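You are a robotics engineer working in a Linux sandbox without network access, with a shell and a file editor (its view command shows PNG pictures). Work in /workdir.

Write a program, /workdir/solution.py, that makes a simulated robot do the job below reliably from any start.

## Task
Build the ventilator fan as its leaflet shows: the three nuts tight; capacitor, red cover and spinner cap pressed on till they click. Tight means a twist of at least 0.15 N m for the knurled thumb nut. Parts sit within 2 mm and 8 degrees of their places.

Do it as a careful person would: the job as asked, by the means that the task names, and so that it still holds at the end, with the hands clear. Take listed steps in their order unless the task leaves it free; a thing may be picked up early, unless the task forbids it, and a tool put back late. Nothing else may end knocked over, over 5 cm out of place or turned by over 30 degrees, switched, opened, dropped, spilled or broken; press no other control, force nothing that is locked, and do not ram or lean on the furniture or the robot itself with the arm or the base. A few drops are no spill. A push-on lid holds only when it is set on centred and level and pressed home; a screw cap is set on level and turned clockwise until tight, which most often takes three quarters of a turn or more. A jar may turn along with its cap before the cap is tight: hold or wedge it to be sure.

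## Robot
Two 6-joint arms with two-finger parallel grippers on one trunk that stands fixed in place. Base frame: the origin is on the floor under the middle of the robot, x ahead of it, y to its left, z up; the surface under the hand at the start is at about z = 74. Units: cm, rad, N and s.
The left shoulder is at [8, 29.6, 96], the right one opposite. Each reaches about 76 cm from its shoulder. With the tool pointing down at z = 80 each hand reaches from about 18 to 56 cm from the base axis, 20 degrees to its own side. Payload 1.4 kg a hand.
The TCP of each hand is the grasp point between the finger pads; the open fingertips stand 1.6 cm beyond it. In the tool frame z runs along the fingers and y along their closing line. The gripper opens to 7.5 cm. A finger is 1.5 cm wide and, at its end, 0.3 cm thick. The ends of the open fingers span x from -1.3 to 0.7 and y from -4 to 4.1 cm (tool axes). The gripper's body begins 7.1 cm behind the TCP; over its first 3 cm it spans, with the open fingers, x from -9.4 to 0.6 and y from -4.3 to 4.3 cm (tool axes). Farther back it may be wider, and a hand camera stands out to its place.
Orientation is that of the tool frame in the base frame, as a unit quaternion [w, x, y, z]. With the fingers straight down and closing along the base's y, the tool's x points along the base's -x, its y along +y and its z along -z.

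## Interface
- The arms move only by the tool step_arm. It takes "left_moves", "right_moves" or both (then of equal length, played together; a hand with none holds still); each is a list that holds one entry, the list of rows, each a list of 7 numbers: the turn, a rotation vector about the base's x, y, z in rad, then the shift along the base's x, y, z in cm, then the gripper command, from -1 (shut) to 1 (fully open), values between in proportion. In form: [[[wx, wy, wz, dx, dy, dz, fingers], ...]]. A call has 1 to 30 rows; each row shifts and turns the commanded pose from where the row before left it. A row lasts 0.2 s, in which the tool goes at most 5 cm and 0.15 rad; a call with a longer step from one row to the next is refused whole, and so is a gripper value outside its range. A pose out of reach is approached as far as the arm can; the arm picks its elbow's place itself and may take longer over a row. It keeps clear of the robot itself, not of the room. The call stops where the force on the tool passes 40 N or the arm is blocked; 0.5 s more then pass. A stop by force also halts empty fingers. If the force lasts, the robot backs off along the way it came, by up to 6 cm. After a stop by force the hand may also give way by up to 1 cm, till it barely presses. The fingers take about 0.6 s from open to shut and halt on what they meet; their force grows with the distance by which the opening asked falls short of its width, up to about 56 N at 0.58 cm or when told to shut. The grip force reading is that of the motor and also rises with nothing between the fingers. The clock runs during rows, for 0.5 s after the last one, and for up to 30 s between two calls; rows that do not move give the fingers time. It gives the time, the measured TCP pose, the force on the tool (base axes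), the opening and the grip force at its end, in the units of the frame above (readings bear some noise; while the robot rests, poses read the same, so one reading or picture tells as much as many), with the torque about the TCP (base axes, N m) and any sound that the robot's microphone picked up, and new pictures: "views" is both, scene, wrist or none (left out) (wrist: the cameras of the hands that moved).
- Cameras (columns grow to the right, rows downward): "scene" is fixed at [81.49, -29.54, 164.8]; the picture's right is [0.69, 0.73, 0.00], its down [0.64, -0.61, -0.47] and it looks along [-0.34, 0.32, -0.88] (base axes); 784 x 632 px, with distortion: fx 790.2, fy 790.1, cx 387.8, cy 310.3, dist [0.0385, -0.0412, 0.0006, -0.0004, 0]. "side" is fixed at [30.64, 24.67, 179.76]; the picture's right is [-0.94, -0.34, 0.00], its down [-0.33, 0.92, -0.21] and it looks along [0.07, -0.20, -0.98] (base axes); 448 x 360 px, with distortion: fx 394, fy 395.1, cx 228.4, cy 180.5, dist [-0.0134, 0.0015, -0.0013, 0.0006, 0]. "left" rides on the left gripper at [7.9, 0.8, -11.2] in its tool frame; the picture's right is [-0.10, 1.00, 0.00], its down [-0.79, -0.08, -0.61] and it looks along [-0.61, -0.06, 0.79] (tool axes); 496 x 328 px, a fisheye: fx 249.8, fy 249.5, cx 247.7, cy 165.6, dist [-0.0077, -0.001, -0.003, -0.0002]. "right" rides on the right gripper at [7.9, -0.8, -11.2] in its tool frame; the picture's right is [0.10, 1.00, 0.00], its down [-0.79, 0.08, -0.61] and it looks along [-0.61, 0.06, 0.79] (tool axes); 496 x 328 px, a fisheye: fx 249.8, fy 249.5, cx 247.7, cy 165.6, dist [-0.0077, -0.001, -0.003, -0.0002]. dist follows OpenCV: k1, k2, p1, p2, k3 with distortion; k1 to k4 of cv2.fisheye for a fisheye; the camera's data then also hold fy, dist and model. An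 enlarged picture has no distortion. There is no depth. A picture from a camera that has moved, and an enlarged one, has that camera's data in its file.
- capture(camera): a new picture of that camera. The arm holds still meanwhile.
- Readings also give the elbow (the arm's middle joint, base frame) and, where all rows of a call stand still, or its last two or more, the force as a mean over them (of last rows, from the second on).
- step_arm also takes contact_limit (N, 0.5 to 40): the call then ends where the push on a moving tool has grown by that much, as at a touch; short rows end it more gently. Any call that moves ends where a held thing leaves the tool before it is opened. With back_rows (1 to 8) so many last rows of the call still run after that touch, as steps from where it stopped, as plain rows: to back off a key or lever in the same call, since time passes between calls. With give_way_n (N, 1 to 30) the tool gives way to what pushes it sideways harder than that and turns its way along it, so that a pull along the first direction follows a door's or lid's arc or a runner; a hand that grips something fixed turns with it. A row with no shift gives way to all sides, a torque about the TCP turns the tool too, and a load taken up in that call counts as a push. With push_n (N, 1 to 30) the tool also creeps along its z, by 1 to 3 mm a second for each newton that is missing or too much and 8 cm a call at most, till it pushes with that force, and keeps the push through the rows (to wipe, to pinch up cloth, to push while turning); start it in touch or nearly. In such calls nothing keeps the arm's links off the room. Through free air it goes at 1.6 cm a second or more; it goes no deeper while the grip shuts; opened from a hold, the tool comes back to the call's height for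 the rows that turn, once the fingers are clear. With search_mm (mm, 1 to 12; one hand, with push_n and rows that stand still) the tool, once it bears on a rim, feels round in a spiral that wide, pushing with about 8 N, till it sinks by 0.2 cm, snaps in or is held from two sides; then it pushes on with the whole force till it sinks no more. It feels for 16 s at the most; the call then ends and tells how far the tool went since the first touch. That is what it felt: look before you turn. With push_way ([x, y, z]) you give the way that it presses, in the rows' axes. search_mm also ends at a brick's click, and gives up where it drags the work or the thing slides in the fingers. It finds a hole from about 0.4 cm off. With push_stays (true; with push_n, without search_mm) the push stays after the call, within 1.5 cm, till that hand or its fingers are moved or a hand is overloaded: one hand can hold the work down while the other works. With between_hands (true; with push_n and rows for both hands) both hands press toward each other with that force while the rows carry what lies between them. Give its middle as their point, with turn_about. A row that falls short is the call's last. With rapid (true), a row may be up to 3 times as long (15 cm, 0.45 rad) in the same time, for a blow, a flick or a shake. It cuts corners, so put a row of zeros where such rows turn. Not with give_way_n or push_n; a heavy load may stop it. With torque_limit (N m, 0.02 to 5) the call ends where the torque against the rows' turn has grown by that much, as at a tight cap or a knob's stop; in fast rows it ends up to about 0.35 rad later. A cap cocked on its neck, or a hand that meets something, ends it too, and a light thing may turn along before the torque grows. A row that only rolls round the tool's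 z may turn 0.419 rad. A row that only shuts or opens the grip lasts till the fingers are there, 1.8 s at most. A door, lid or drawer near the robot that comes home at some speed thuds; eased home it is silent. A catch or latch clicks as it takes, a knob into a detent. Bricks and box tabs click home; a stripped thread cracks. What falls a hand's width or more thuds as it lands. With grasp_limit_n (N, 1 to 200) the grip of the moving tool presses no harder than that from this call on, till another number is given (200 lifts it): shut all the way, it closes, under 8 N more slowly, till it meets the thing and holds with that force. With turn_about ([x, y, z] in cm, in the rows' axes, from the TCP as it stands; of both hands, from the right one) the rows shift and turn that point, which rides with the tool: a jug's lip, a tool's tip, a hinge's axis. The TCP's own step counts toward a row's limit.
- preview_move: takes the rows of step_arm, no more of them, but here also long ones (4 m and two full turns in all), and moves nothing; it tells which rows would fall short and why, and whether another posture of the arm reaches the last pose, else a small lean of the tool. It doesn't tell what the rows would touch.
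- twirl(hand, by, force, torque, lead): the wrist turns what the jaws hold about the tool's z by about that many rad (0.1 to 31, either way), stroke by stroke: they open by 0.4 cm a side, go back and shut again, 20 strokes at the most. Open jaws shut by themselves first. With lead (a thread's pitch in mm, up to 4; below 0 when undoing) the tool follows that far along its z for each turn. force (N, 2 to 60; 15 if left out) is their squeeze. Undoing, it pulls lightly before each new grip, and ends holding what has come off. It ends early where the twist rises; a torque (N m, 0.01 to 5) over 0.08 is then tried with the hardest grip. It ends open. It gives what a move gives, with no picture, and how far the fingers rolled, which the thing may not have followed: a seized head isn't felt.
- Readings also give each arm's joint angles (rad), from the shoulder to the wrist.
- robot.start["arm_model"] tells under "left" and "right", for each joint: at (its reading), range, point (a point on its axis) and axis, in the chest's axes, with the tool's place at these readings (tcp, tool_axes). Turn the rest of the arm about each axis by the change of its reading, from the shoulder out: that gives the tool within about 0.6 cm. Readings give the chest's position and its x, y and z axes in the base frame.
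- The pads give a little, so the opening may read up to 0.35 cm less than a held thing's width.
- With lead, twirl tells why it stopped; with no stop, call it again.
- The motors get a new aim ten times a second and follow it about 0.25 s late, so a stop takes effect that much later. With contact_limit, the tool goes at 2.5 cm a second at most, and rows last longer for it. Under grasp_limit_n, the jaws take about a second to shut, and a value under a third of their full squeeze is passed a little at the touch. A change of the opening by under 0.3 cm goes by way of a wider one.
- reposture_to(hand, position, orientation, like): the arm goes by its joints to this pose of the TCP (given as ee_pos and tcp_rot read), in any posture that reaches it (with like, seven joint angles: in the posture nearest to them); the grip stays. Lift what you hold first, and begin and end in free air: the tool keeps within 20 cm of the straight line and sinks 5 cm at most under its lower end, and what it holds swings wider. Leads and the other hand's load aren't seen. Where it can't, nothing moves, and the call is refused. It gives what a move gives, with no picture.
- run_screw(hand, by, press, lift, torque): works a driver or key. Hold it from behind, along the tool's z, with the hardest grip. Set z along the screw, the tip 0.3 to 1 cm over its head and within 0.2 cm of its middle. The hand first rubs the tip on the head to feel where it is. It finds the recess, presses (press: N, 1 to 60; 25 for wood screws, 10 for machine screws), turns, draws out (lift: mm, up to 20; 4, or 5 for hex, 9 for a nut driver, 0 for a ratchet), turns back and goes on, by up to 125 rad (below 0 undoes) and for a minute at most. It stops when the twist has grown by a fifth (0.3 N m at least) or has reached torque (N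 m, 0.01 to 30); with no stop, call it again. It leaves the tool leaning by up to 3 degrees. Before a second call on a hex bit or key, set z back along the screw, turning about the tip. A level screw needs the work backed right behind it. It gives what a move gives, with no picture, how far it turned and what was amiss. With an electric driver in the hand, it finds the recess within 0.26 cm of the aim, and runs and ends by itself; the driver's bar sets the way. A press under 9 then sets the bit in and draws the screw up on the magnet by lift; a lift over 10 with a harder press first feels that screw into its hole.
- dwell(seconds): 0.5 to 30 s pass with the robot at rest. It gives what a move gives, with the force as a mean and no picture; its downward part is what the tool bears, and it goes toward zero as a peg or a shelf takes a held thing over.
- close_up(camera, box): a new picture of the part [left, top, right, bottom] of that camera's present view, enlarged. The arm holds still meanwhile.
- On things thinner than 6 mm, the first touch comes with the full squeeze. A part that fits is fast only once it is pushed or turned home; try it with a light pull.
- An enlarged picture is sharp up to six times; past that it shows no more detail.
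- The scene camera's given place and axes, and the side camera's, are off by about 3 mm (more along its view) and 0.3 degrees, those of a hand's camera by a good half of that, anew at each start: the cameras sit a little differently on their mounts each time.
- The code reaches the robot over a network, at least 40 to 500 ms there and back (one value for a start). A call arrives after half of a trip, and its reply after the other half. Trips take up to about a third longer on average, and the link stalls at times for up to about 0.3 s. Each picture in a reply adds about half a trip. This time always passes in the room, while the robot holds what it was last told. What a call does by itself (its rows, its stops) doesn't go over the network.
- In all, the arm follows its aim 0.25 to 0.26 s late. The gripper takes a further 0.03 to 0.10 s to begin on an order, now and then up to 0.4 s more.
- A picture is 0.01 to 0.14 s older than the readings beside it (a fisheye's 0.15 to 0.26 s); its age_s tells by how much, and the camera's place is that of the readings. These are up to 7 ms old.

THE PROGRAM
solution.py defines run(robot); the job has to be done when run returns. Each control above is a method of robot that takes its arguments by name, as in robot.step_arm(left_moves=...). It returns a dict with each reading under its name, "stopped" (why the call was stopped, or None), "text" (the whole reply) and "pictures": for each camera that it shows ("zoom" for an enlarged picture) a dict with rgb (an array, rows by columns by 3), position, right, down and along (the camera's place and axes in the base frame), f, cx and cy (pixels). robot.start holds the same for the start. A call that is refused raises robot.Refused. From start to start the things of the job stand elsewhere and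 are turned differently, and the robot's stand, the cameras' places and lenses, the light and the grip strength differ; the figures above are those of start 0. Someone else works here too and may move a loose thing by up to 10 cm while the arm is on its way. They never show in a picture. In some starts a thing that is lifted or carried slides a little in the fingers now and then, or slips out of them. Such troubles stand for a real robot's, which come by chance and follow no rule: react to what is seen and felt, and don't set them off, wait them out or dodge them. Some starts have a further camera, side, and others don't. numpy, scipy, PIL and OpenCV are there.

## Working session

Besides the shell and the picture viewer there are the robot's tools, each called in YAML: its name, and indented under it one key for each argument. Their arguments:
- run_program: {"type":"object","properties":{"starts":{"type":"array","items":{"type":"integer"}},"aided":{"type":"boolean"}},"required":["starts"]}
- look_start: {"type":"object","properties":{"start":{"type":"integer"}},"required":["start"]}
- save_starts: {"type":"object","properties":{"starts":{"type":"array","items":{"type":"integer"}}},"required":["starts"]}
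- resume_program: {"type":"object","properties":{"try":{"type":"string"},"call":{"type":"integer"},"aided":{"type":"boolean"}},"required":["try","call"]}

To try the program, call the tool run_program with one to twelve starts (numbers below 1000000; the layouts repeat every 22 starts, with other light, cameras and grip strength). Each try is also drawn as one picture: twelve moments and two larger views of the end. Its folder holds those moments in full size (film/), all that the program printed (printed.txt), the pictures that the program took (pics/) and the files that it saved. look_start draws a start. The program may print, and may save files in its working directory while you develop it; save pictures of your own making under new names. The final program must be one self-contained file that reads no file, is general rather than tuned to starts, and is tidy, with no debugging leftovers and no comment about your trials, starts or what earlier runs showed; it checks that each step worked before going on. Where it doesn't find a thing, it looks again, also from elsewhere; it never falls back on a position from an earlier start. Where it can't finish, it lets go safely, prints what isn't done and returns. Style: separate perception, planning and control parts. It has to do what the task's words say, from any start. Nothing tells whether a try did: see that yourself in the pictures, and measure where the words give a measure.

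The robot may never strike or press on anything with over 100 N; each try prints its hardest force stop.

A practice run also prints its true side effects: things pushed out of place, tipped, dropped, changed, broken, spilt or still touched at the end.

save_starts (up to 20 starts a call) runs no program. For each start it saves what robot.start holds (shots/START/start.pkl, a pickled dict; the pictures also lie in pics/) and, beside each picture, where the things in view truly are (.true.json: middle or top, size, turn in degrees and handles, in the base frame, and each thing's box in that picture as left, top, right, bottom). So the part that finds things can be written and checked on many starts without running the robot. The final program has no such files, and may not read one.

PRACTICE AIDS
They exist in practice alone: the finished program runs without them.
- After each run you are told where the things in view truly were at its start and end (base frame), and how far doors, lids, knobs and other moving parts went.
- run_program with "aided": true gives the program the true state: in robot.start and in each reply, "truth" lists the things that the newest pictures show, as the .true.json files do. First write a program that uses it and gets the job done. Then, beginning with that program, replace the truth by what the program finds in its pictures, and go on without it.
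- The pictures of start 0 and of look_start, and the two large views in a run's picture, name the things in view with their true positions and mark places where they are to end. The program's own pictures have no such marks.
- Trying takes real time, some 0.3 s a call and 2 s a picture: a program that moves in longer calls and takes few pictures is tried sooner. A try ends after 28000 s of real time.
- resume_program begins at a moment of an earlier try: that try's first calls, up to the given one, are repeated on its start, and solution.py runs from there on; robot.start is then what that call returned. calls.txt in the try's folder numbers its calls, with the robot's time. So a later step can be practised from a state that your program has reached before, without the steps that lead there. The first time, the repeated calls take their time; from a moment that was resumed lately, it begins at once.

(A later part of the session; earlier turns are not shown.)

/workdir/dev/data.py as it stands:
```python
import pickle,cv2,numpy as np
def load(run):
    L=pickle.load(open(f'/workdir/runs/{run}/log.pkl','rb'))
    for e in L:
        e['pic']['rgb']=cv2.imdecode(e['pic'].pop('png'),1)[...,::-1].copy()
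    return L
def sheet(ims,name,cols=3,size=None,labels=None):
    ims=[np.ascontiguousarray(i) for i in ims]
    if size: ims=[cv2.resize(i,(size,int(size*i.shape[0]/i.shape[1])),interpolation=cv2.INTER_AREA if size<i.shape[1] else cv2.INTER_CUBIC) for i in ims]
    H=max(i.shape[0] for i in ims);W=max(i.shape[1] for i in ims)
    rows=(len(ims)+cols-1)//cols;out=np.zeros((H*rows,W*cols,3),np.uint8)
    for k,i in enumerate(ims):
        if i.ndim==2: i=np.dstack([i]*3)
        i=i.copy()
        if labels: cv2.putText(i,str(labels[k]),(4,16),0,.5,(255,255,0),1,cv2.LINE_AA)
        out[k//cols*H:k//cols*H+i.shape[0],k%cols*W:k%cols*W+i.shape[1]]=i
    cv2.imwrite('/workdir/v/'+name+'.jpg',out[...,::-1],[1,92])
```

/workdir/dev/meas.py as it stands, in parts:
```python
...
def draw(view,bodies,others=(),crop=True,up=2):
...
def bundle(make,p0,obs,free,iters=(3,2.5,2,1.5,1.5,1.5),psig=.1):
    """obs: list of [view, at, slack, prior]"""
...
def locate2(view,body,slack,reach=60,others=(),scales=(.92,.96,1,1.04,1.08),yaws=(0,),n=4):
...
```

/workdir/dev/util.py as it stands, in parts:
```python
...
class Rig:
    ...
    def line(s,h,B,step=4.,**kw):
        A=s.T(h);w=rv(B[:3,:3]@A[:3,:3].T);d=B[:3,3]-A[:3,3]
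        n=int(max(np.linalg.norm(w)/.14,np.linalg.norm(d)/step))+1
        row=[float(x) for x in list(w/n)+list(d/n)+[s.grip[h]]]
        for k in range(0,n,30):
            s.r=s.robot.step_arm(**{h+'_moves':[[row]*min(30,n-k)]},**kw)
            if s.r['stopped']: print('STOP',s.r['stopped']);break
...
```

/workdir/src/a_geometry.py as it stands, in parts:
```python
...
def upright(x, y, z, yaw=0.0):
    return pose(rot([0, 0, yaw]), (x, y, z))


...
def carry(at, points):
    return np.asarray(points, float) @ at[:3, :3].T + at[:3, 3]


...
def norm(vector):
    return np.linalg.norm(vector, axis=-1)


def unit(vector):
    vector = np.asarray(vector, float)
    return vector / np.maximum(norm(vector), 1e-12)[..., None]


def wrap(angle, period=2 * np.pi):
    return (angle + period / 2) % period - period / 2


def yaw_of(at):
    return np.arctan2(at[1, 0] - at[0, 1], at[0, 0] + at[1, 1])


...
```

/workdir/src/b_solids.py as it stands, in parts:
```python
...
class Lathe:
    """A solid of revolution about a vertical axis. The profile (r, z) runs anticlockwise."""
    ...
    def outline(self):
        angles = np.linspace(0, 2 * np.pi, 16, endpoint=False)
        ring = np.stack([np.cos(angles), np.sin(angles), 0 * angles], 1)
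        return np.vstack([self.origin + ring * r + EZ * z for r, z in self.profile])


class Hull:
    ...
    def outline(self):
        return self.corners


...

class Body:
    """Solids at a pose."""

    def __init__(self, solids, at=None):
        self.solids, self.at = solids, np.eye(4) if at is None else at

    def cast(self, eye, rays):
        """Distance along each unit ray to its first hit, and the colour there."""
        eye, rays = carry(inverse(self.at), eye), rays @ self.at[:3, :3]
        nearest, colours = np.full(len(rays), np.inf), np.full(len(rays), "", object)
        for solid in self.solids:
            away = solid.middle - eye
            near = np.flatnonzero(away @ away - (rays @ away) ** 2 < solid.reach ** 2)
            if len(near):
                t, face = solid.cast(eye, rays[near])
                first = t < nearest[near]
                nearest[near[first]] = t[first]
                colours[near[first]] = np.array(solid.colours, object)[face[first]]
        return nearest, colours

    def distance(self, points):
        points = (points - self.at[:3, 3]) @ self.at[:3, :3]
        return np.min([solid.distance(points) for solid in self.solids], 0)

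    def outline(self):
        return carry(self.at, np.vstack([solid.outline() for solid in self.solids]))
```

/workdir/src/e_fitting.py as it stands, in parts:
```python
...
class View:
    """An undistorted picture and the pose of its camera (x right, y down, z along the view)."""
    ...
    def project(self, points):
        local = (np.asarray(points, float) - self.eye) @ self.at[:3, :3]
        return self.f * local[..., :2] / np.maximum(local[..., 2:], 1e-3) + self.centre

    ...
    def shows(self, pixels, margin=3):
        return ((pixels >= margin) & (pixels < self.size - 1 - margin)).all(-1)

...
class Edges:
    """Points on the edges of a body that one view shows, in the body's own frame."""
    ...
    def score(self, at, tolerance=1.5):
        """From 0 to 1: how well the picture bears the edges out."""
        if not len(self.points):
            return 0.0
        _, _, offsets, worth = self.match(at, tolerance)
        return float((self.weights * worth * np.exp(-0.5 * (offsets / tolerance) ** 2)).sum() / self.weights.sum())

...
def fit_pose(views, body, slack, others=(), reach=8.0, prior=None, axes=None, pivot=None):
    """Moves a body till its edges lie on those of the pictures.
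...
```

View /workdir/v/a.jpg

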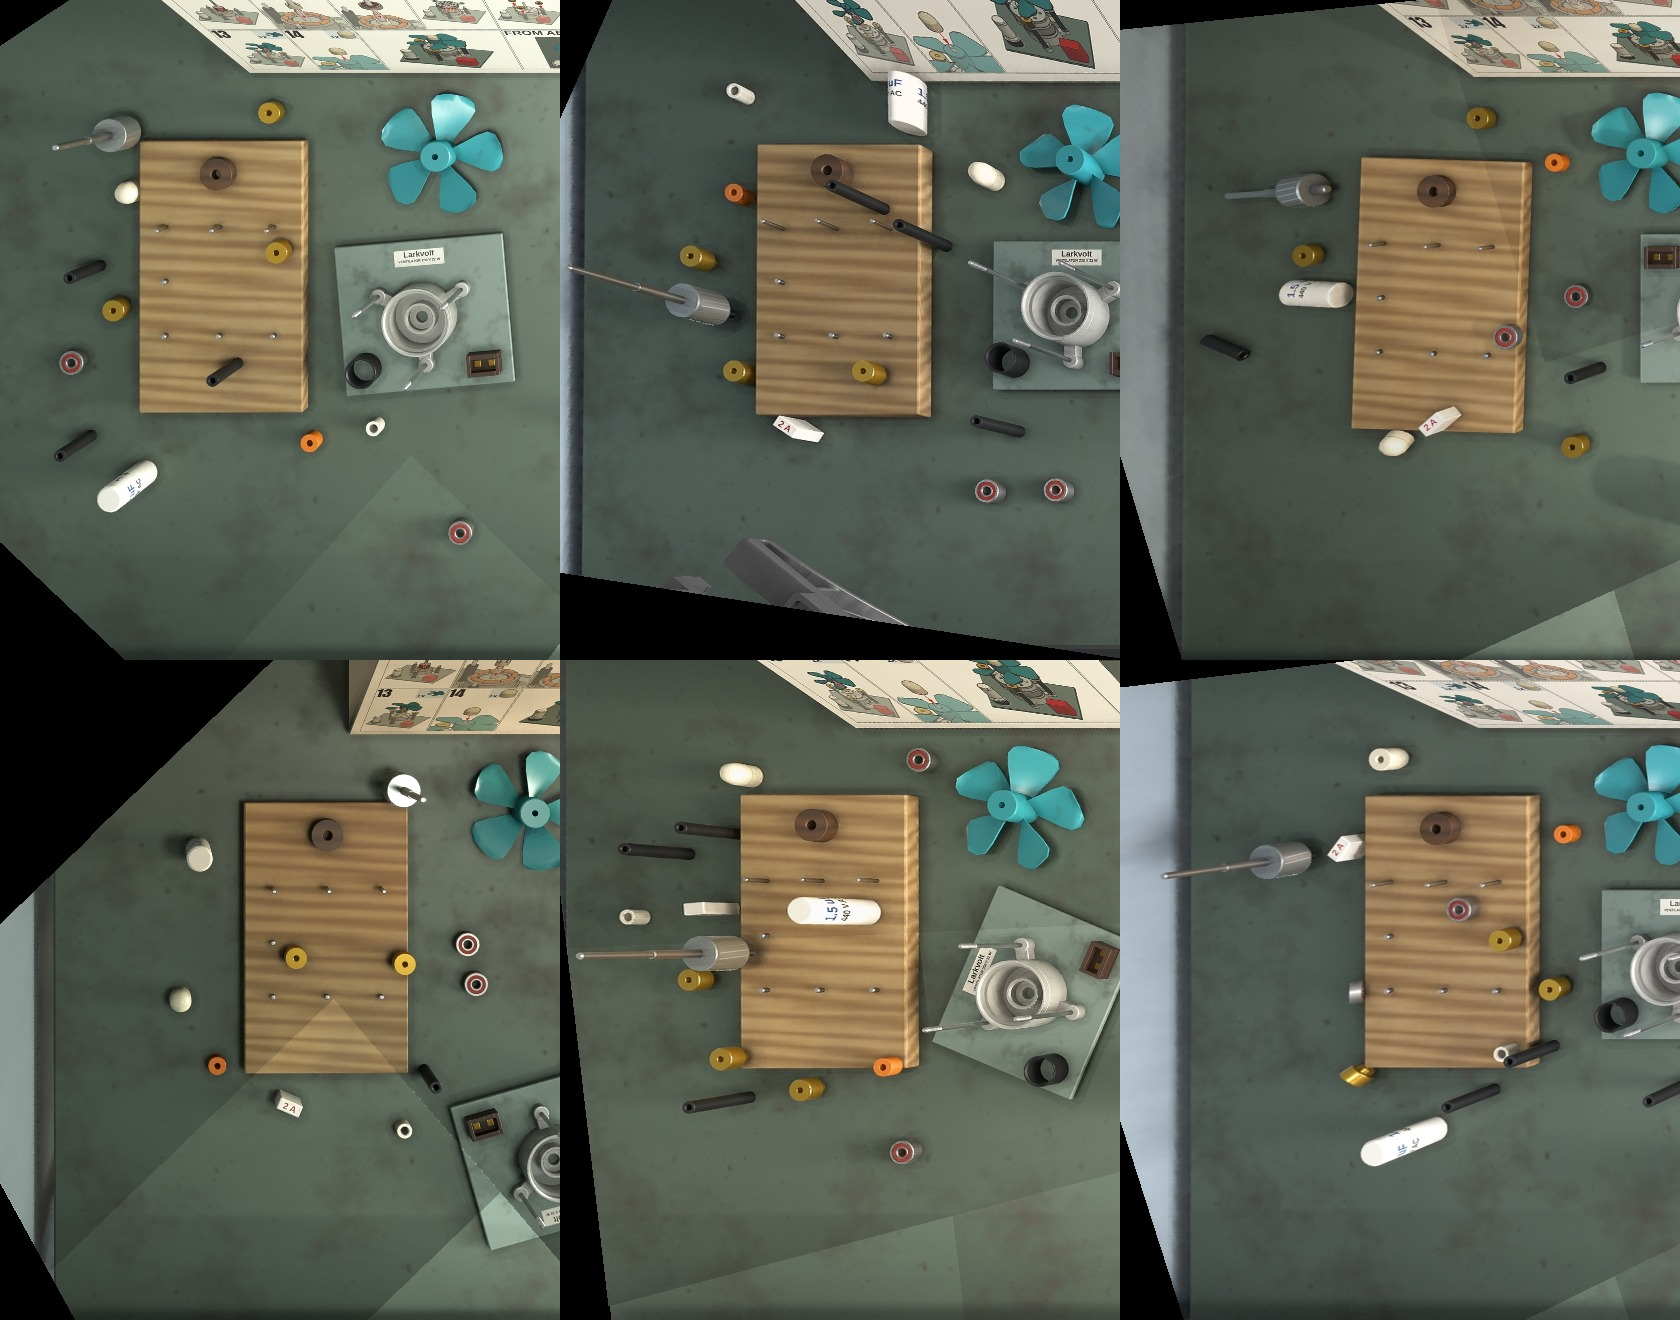

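View /workdir/v/b.jpg

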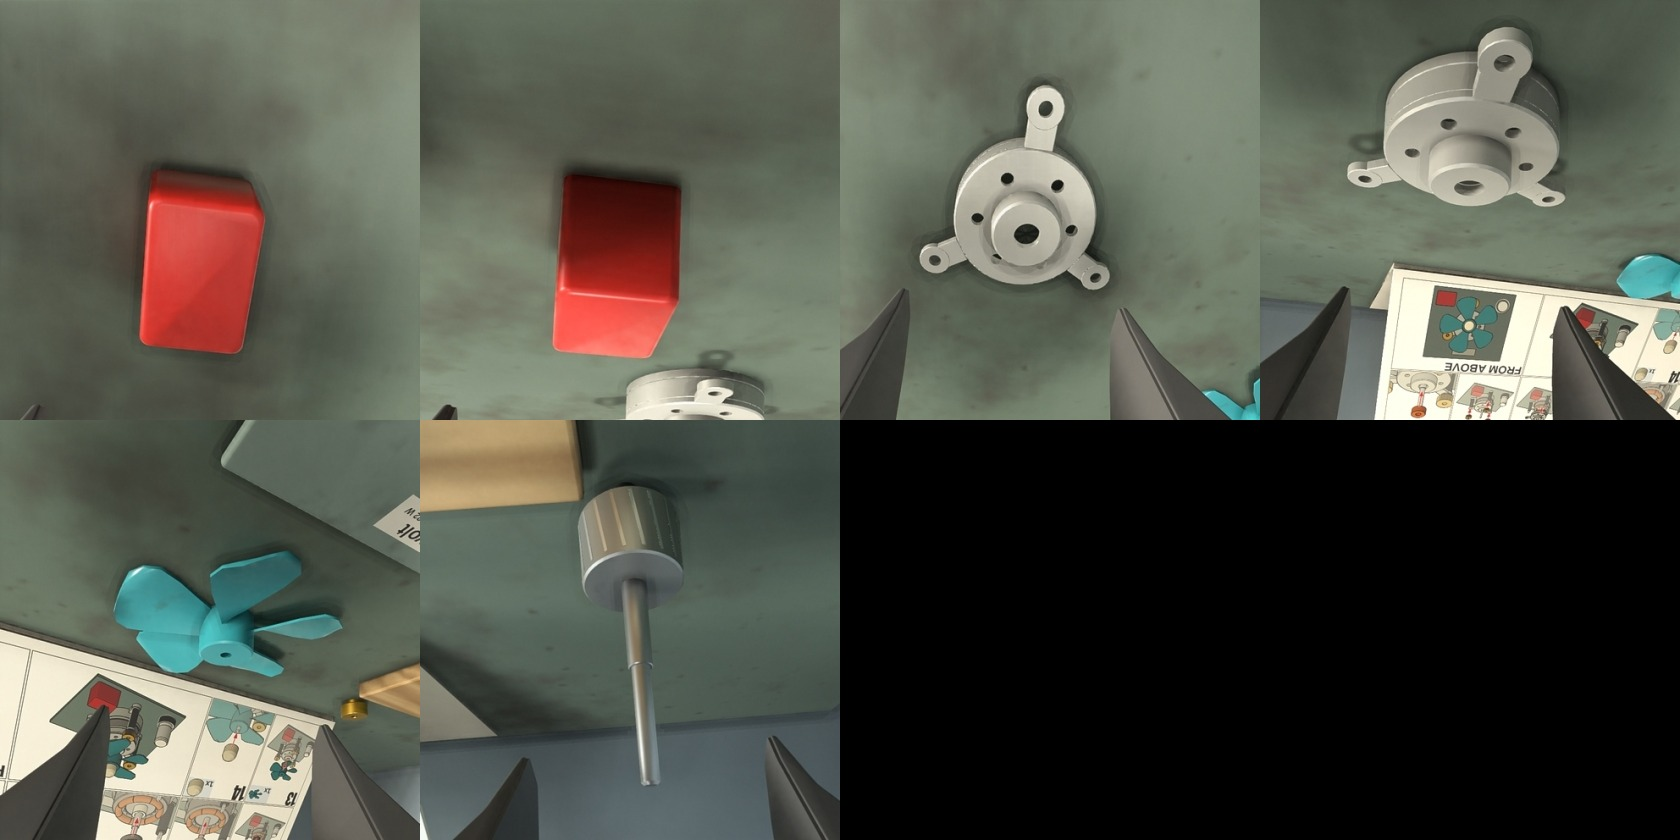

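```bash
cd /workdir; export OPENBLAS_NUM_THREADS=1; cat > /tmp/f.py <<'EOF'
exec(open('/workdir/dev/meas.py').read())
def make(p):
    globals().update(p)
    S=[Box((bl,bw,1.2),(0,0,.6),'wood',bevel=.1),Lathe([(ri,1.2),(ro,1.2),(ro,rh),(ri,rh)],'brown',rx,0)]
    for y in (-1,0,1):
        S+=[Lathe([(0,1.2),(r1,1.2),(r1,h1),(0,h1)],'grey',x1,y*dy),Lathe([(0,1.2),(r2,1.2),(r2,h2),(0,h2)],'grey',x2,y*dy)]
    return S+[Lathe([(0,1.2),(r2,1.2),(r2,h2),(0,h2)],'grey',x3,dy)]
p0=dict(bl=27,bw=16.2,ri=.45,ro=1.5,rh=2.2,rx=10.4,r1=.2,h1=2.8,x1=5,dy=5.4,r2=.2,h2=1.8,x2=-5.8,x3=-.4)
obs=[]
for st,c in ((0,(52.35,25.9)),(2,(52,20.3)),(4,(52.3,15.4)),(10,(53,21.8)),(17,(53,15.4))):
    L=load(f'005_start{st}');at=upright(*c,74)
    vs=[View(e['pic']) for e in L if e['tag']=='tile' and e['cam']=='scene']
    v=max(vs,key=lambda v:v.shows(v.project(Body(make(p0),at).outline())).mean())
    sl=[1,1,.1,.005,.005,.05];f=fit_pose([v],Body(make(p0),at),sl,reach=15);print(st,f.score,f.at[:3,3],yaw_of(f.at));obs.append([v,f.at,sl,at])
p=bundle(make,p0,obs,list(p0),iters=(8,6,5,4,3,2.5,2,1.5,1.5),psig=.3)
ims=[draw(o[0],[Body(make(p),o[1])]) for o in obs[:2]]
L=load('006_start0');v=View([e for e in L if e['tag']=='prop'][0]['pic'])
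ims.append(cv2.resize(v.rgb[130:350,120:420],None,fx=3,fy=3,interpolation=cv2.INTER_CUBIC))
L=load('005_start4');g=np.mgrid[-7:7:.02,-7:7:.02];P=np.stack([65.6-g[0],-5.4-g[1],0*g[0]+75.2],-1)
vs=[View(e['pic']) for e in L if e['tag']=='tile' and e['cam']=='side'];v=max(vs,key=lambda v:v.shows(v.project(P)).mean())
ims.append(cv2.remap(v.rgb,v.project(P).astype(np.float32),None,cv2.INTER_CUBIC))
sheet(ims,'a',2,size=700)
EOF
python /tmp/f.py
```

```text
0 0.4419051948279774 [52.287 26.011 74.015] 0.0009733872486511172
2 0.4772844432272382 [52.122 20.335 74.002] -0.004062228171601459
4 0.40241131500816196 [52.151 15.413 74.033] 0.0007538919562724197
10 0.3910844092179778 [52.718 21.726 74.05 ] 0.0008199716576121828
17 0.47696855762494894 [52.805 15.434 74.041] 0.001500126974784415
bl=27.055(36) bw=16.284(27) ri=0.495(49) ro=1.581(28) rh=2.043(55) rx=10.530(36) r1=0.198(21) h1=2.669(71) x1=5.103(31) dy=5.392(28) r2=0.234(20) h2=1.625(49) x2=-5.713(35) x3=-0.327(55)Traceback (most recent call last):
  File "/tmp/f.py", line 20, in <module>
    vs=[View(e['pic']) for e in L if e['tag']=='tile' and e['cam']=='side'];v=max(vs,key=lambda v:v.shows(v.project(P)).mean())
                                                                              ~~~^^^^^^^^^^^^^^^^^^^^^^^^^^^^^^^^^^^^^^^^^^^^^^
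ValueError: max() iterable argument is empty
```

View /workdir/v/a.jpg

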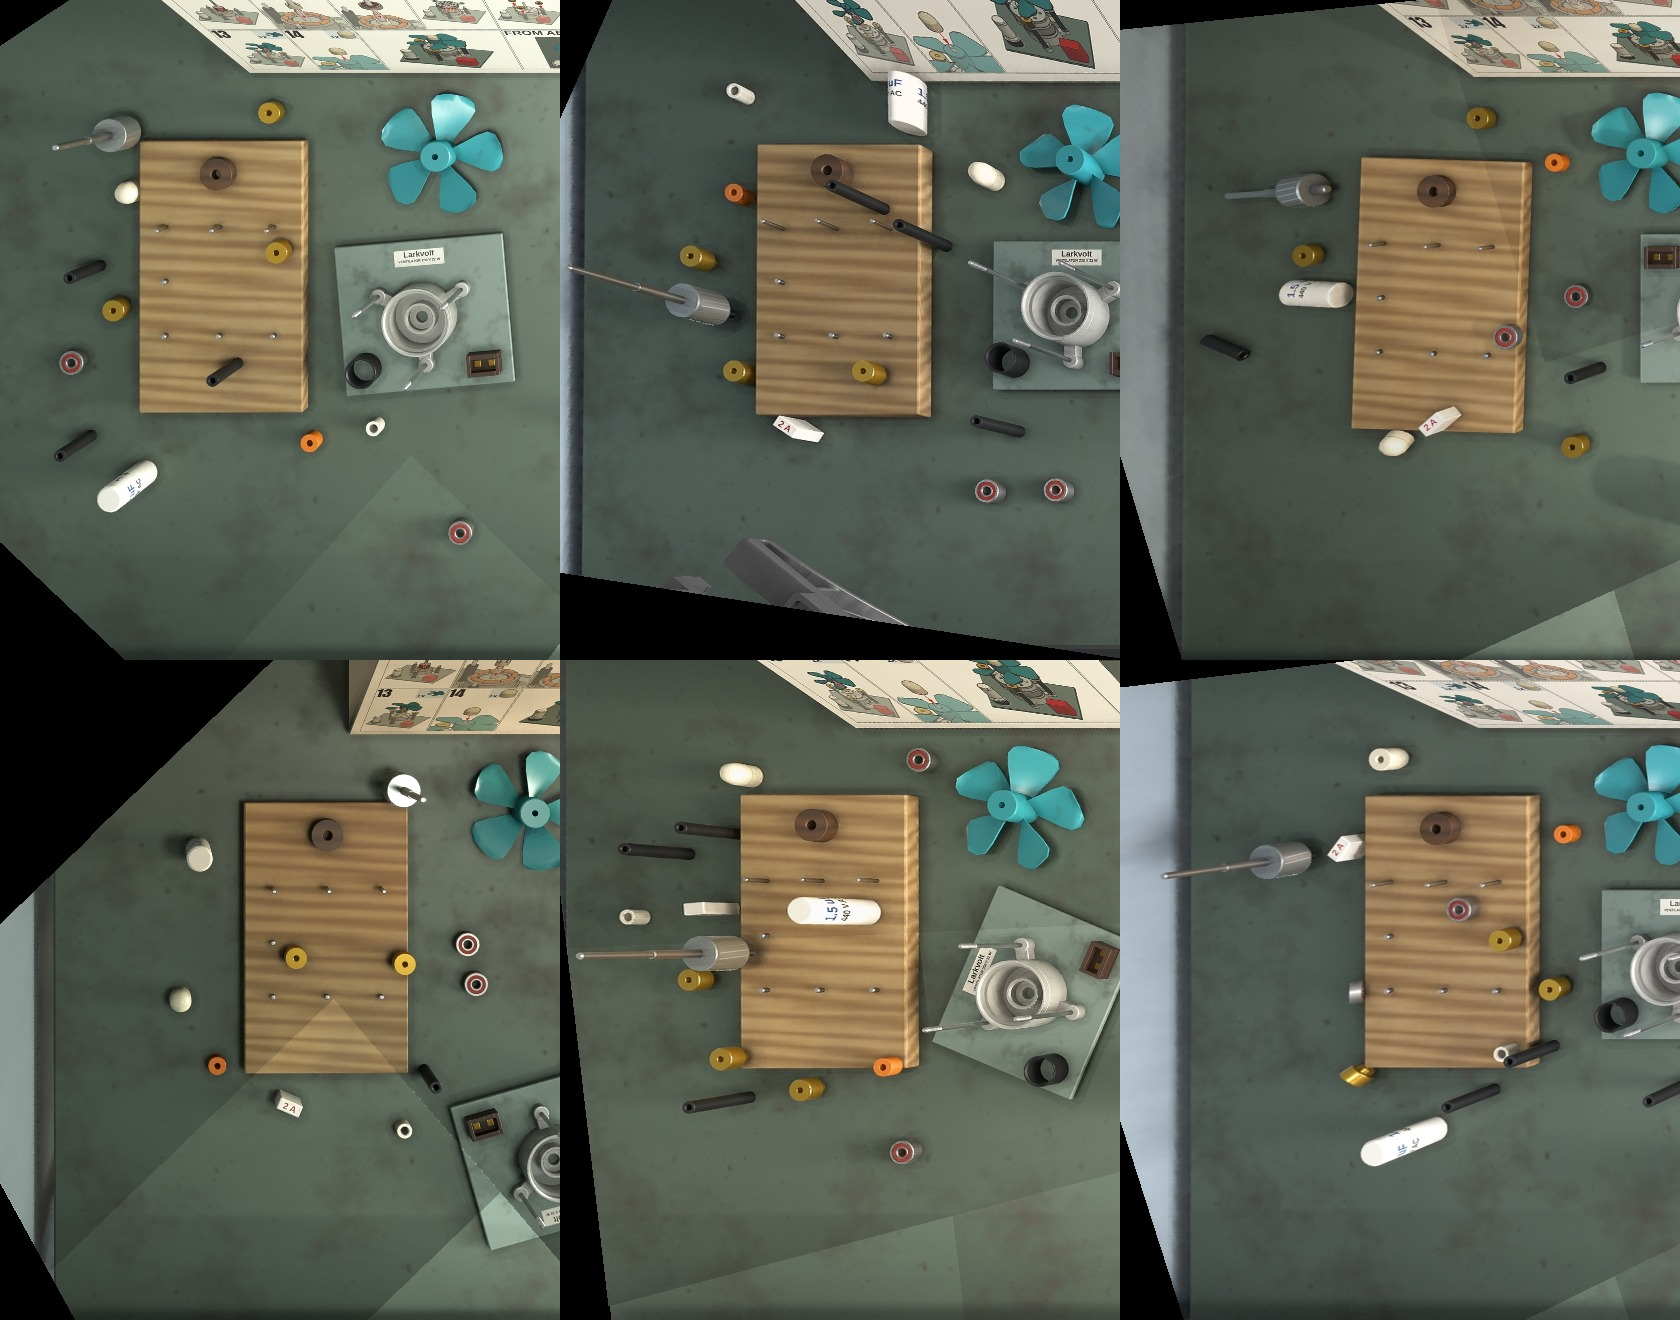

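```bash
cd /workdir; export OPENBLAS_NUM_THREADS=1; cat > /tmp/f.py <<'EOF'
exec(open('/workdir/dev/meas.py').read())
L=load('006_start0');v=View([e for e in L if e['tag']=='prop'][0]['pic'])
ims=[cv2.resize(v.rgb[130:330,120:420],None,fx=3,fy=3,interpolation=cv2.INTER_CUBIC)]
L=load('005_start0');g=np.mgrid[7:-7:-.025,-7:7:.025];P=np.stack([64.9+g[1],3.5+g[0],0*g[0]+75.0],-1)
vs=[View(e['pic']) for e in L if e['tag']=='tile'];v=max(vs,key=lambda v:v.shows(v.project(P)).mean());print(v.eye)
im=cv2.remap(v.rgb,v.project(P).astype(np.float32),None,cv2.INTER_CUBIC)
for k in range(0,560,40): cv2.line(im,(k,0),(k,560),(255,255,0),1);cv2.line(im,(0,k),(560,k),(255,255,0),1)
sheet(ims+[im],'a',2)
EOF
python /tmp/f.py
```

```text
[ 81.49 -29.54 164.8 ]
```

View /workdir/v/a.jpg

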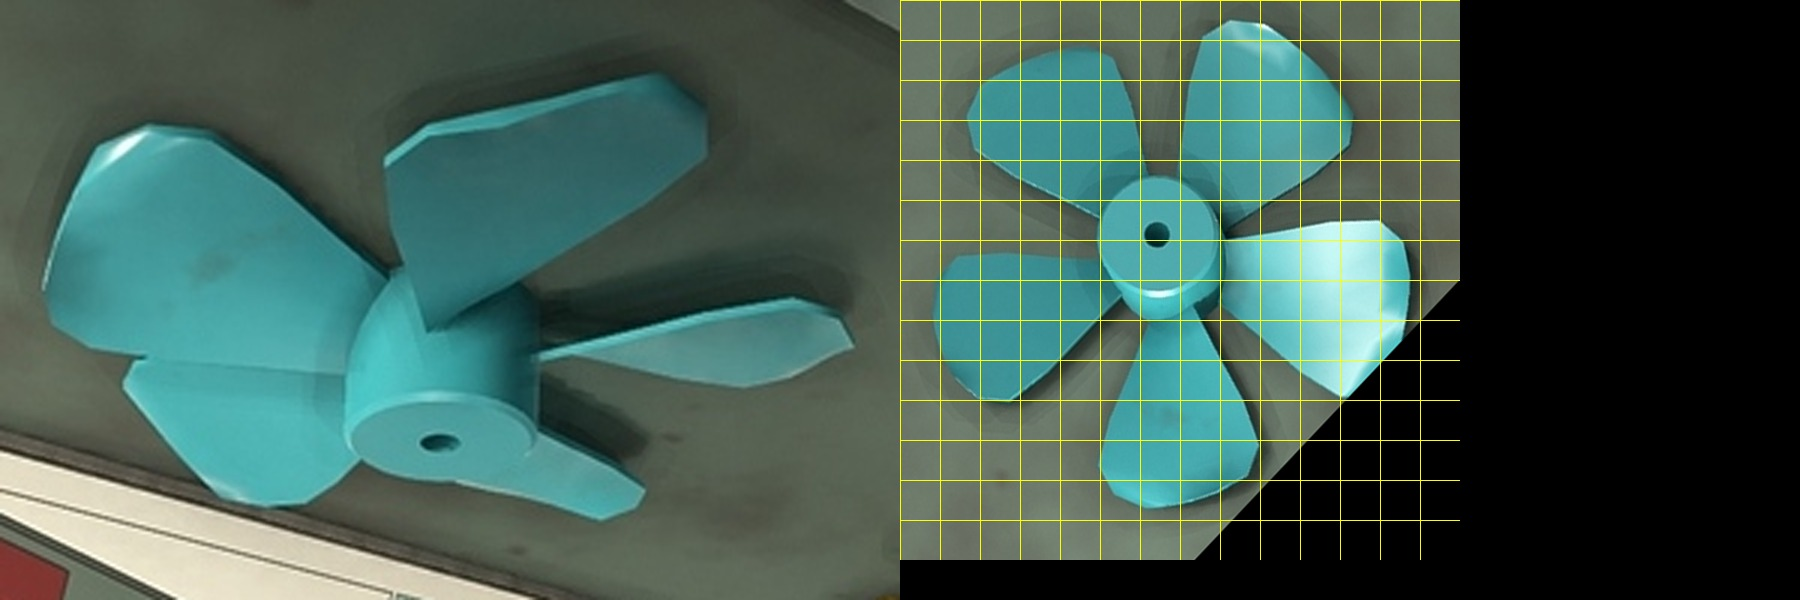

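```bash
cd /workdir; export OPENBLAS_NUM_THREADS=1; python - <<'EOF'
s=open('src/b_solids.py').read()
s=s.replace('''class Body:
''','''class Sheet(Hull):
    """A thin sheet given by its outline."""

    def __init__(self, loop, colour):
        self.loop = np.array(loop, float)
        super().__init__(np.vstack([self.loop - 0.03 * EZ, self.loop + 0.03 * EZ]), colour)

    def edges(self, eye, spacing):
        for start, end in zip(self.loop, self.loop[1:]):
            count = max(1, int(norm(end - start) / spacing + 0.5))
            along = (np.arange(count)[:, None] + 0.5) / count
            yield start + along * (end - start), np.tile(unit(end - start), (count, 1)), np.full(count, 0.5)


class Body:
''')
open('src/b_solids.py','w').write(s)
EOF
cat > /tmp/f.py <<'EOF'
exec(open('/workdir/dev/meas.py').read())
import json
def make(p):
    S=[Lathe([(p['hb'],0),(p['h0'],0),(p['hr'],p['hz']),(p['hr'],2.12),(p['hr']-.08,2.2),(p['hb'],2.2)],'teal',smooth=[2],blind=[0,1])]
    loop=[(p['x%d'%i],p['y%d'%i],p['z%d'%i]) for i in range(9)]
    return S+[Sheet(carry(upright(0,0,0,k*2*np.pi/5),loop),'teal') for k in range(5)]
def init(sg):
    p=dict(hb=.315,h0=1.1,hr=1.5,hz=1.3)
    for i,(x,y) in enumerate([(1.3,-.6),(3.7,-1.6),(4.8,-1.95),(5.6,-1.6),(6.15,0),(5.6,1.6),(4.8,1.95),(3.7,1.6),(1.3,.6)]):
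        p.update({'x%d'%i:x,'y%d'%i:y,'z%d'%i:.9+sg*y*(.42 if x>2 else .7)})
    return p
V=[]
for st in (0,2,3,4,10,17):
    L=load(f'005_start{st}');t=[t for t in json.load(open(f'/workdir/shots/{st}/pics/000_scene.true.json'))['things'] if 'prop' in t['name']][0]
    at=upright(*t['centre'][:2],74);vs=[View(e['pic']) for e in L if e['tag']=='tile']
    V.append((max(vs,key=lambda v:v.shows(v.project(Body(make(init(1)),at).outline())).mean()),at,[1,1,.1,.005,.005,.2],t['yaw']))
V.append((View([e for e in load('006_start0') if e['tag']=='prop'][0]['pic']),V[0][1],[2,2,2,.06,.06,.2],0))
best=None
for sg in (1,-1):
    fs=[locate2(v,Body(make(init(sg)),at),sl,reach=40 if sl[0]==1 else 70,scales=(1,),yaws=np.arange(12)*.105) for v,at,sl,y in V]
    print(sg,[round(f.score,2) for f in fs],[round(np.degrees(wrap(yaw_of(f.at)-np.radians(v[3]),2*np.pi/5))) for f,v in zip(fs,V)])
    if best is None or sum(f.score for f in fs)>best[0]: best=(sum(f.score for f in fs),sg,fs)
_,sg,fs=best;obs=[[v[0],f.at,v[2],f.at] for v,f in zip(V,fs)]
p=bundle(make,init(sg),obs,list(init(1)),iters=(6,5,4,4,3,3,2.5,2,2,1.5,1.5),psig=.2)
print([round(Edges(o[0],Body(make(p),o[1])).score(o[1]),2) for o in obs])
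sheet([draw(o[0],[Body(make(p),o[1])]) for o in (obs[1],obs[-1])],'a',2,size=600)
EOF
python /tmp/f.py
```

```text
1 [np.float64(0.37), np.float64(0.34), np.float64(0.37), np.float64(0.37), np.float64(0.37), np.float64(0.36), np.float64(0.29)] [-1, -3, -1, -1, -3, -2, -17]
-1 [np.float64(0.3), np.float64(0.28), np.float64(0.28), np.float64(0.28), np.float64(0.28), np.float64(0.27), np.float64(0.21)] [5, 24, 24, 6, 24, 24, 36]
hb=0.297(22) h0=1.148(110) hr=1.488(13) hz=1.290(161) x0=1.315(183) y0=-0.557(95) z0=0.354(97) x1=3.699(176) y1=-1.640(96) z1=0.271(61) x2=4.904(106) y2=-2.044(87) z2=0.215(77) x3=5.729(61) y3=-1.702(105) z3=0.223(74) x4=6.240(41) y4=0.086(132) z4=0.739(87) x5=5.831(78) y5=1.616(131) z5=1.561(116) x6=4.788(154) y6=1.976(111) z6=1.687(172) x7=3.674(167) y7=1.743(97) z7=1.287(79) x8=1.298(181) y8=0.609(95) z8=1.219(77)
[0.5, 0.43, 0.49, 0.49, 0.43, 0.46, 0.37]
```

View /workdir/v/a.jpg

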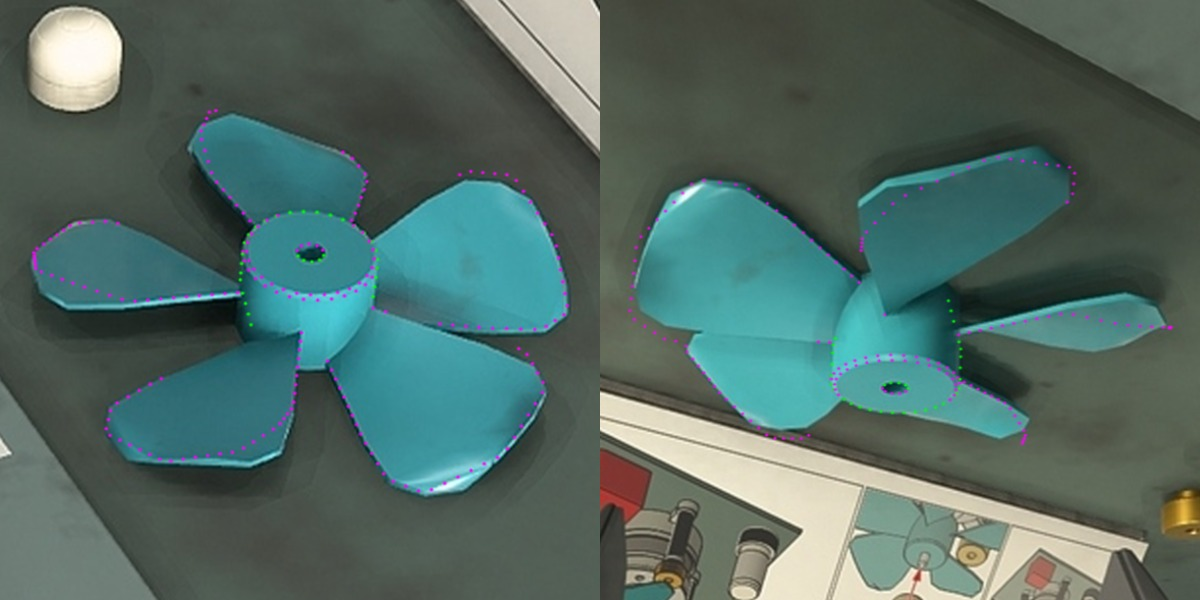

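```bash
cd /workdir; export OPENBLAS_NUM_THREADS=1; sed -i "s/h0=1.1/h0=1.5/; s/.9+sg\*y\*(.42 if x>2 else .7)/.75+sg*y*(.27 if x>2 else .75)/; s/for sg in (1,-1):/for sg in (1,):/; s/iters=(6,5,4,4,3,3,2.5,2,2,1.5,1.5),psig=.2/iters=(8,8,6,6,5,5,4,4,3,3,3,2.5,2,2,1.5,1.5),psig=.4/" /tmp/f.py; python /tmp/f.py
```

```text
1 [np.float64(0.37), np.float64(0.38), np.float64(0.38), np.float64(0.37), np.float64(0.38), np.float64(0.37), np.float64(0.35)] [1, 1, 1, -1, 2, 2, -17]
hb=0.301(21) h0=1.468(95) hr=1.483(13) hz=1.301(398) x0=1.302(358) y0=-0.597(187) z0=0.255(92) x1=3.701(268) y1=-1.808(156) z1=0.261(60) x2=4.927(104) y2=-2.236(138) z2=0.255(72) x3=5.977(75) y3=-1.666(182) z3=-0.035(96) x4=6.211(34) y4=0.188(204) z4=0.833(87) x5=5.801(71) y5=1.616(163) z5=1.181(58) x6=4.984(97) y6=2.019(136) z6=1.153(52) x7=3.761(262) y7=1.652(146) z7=1.142(46) x8=1.313(366) y8=0.571(168) z8=1.137(65)
[0.58, 0.56, 0.58, 0.54, 0.57, 0.57, 0.47]
```

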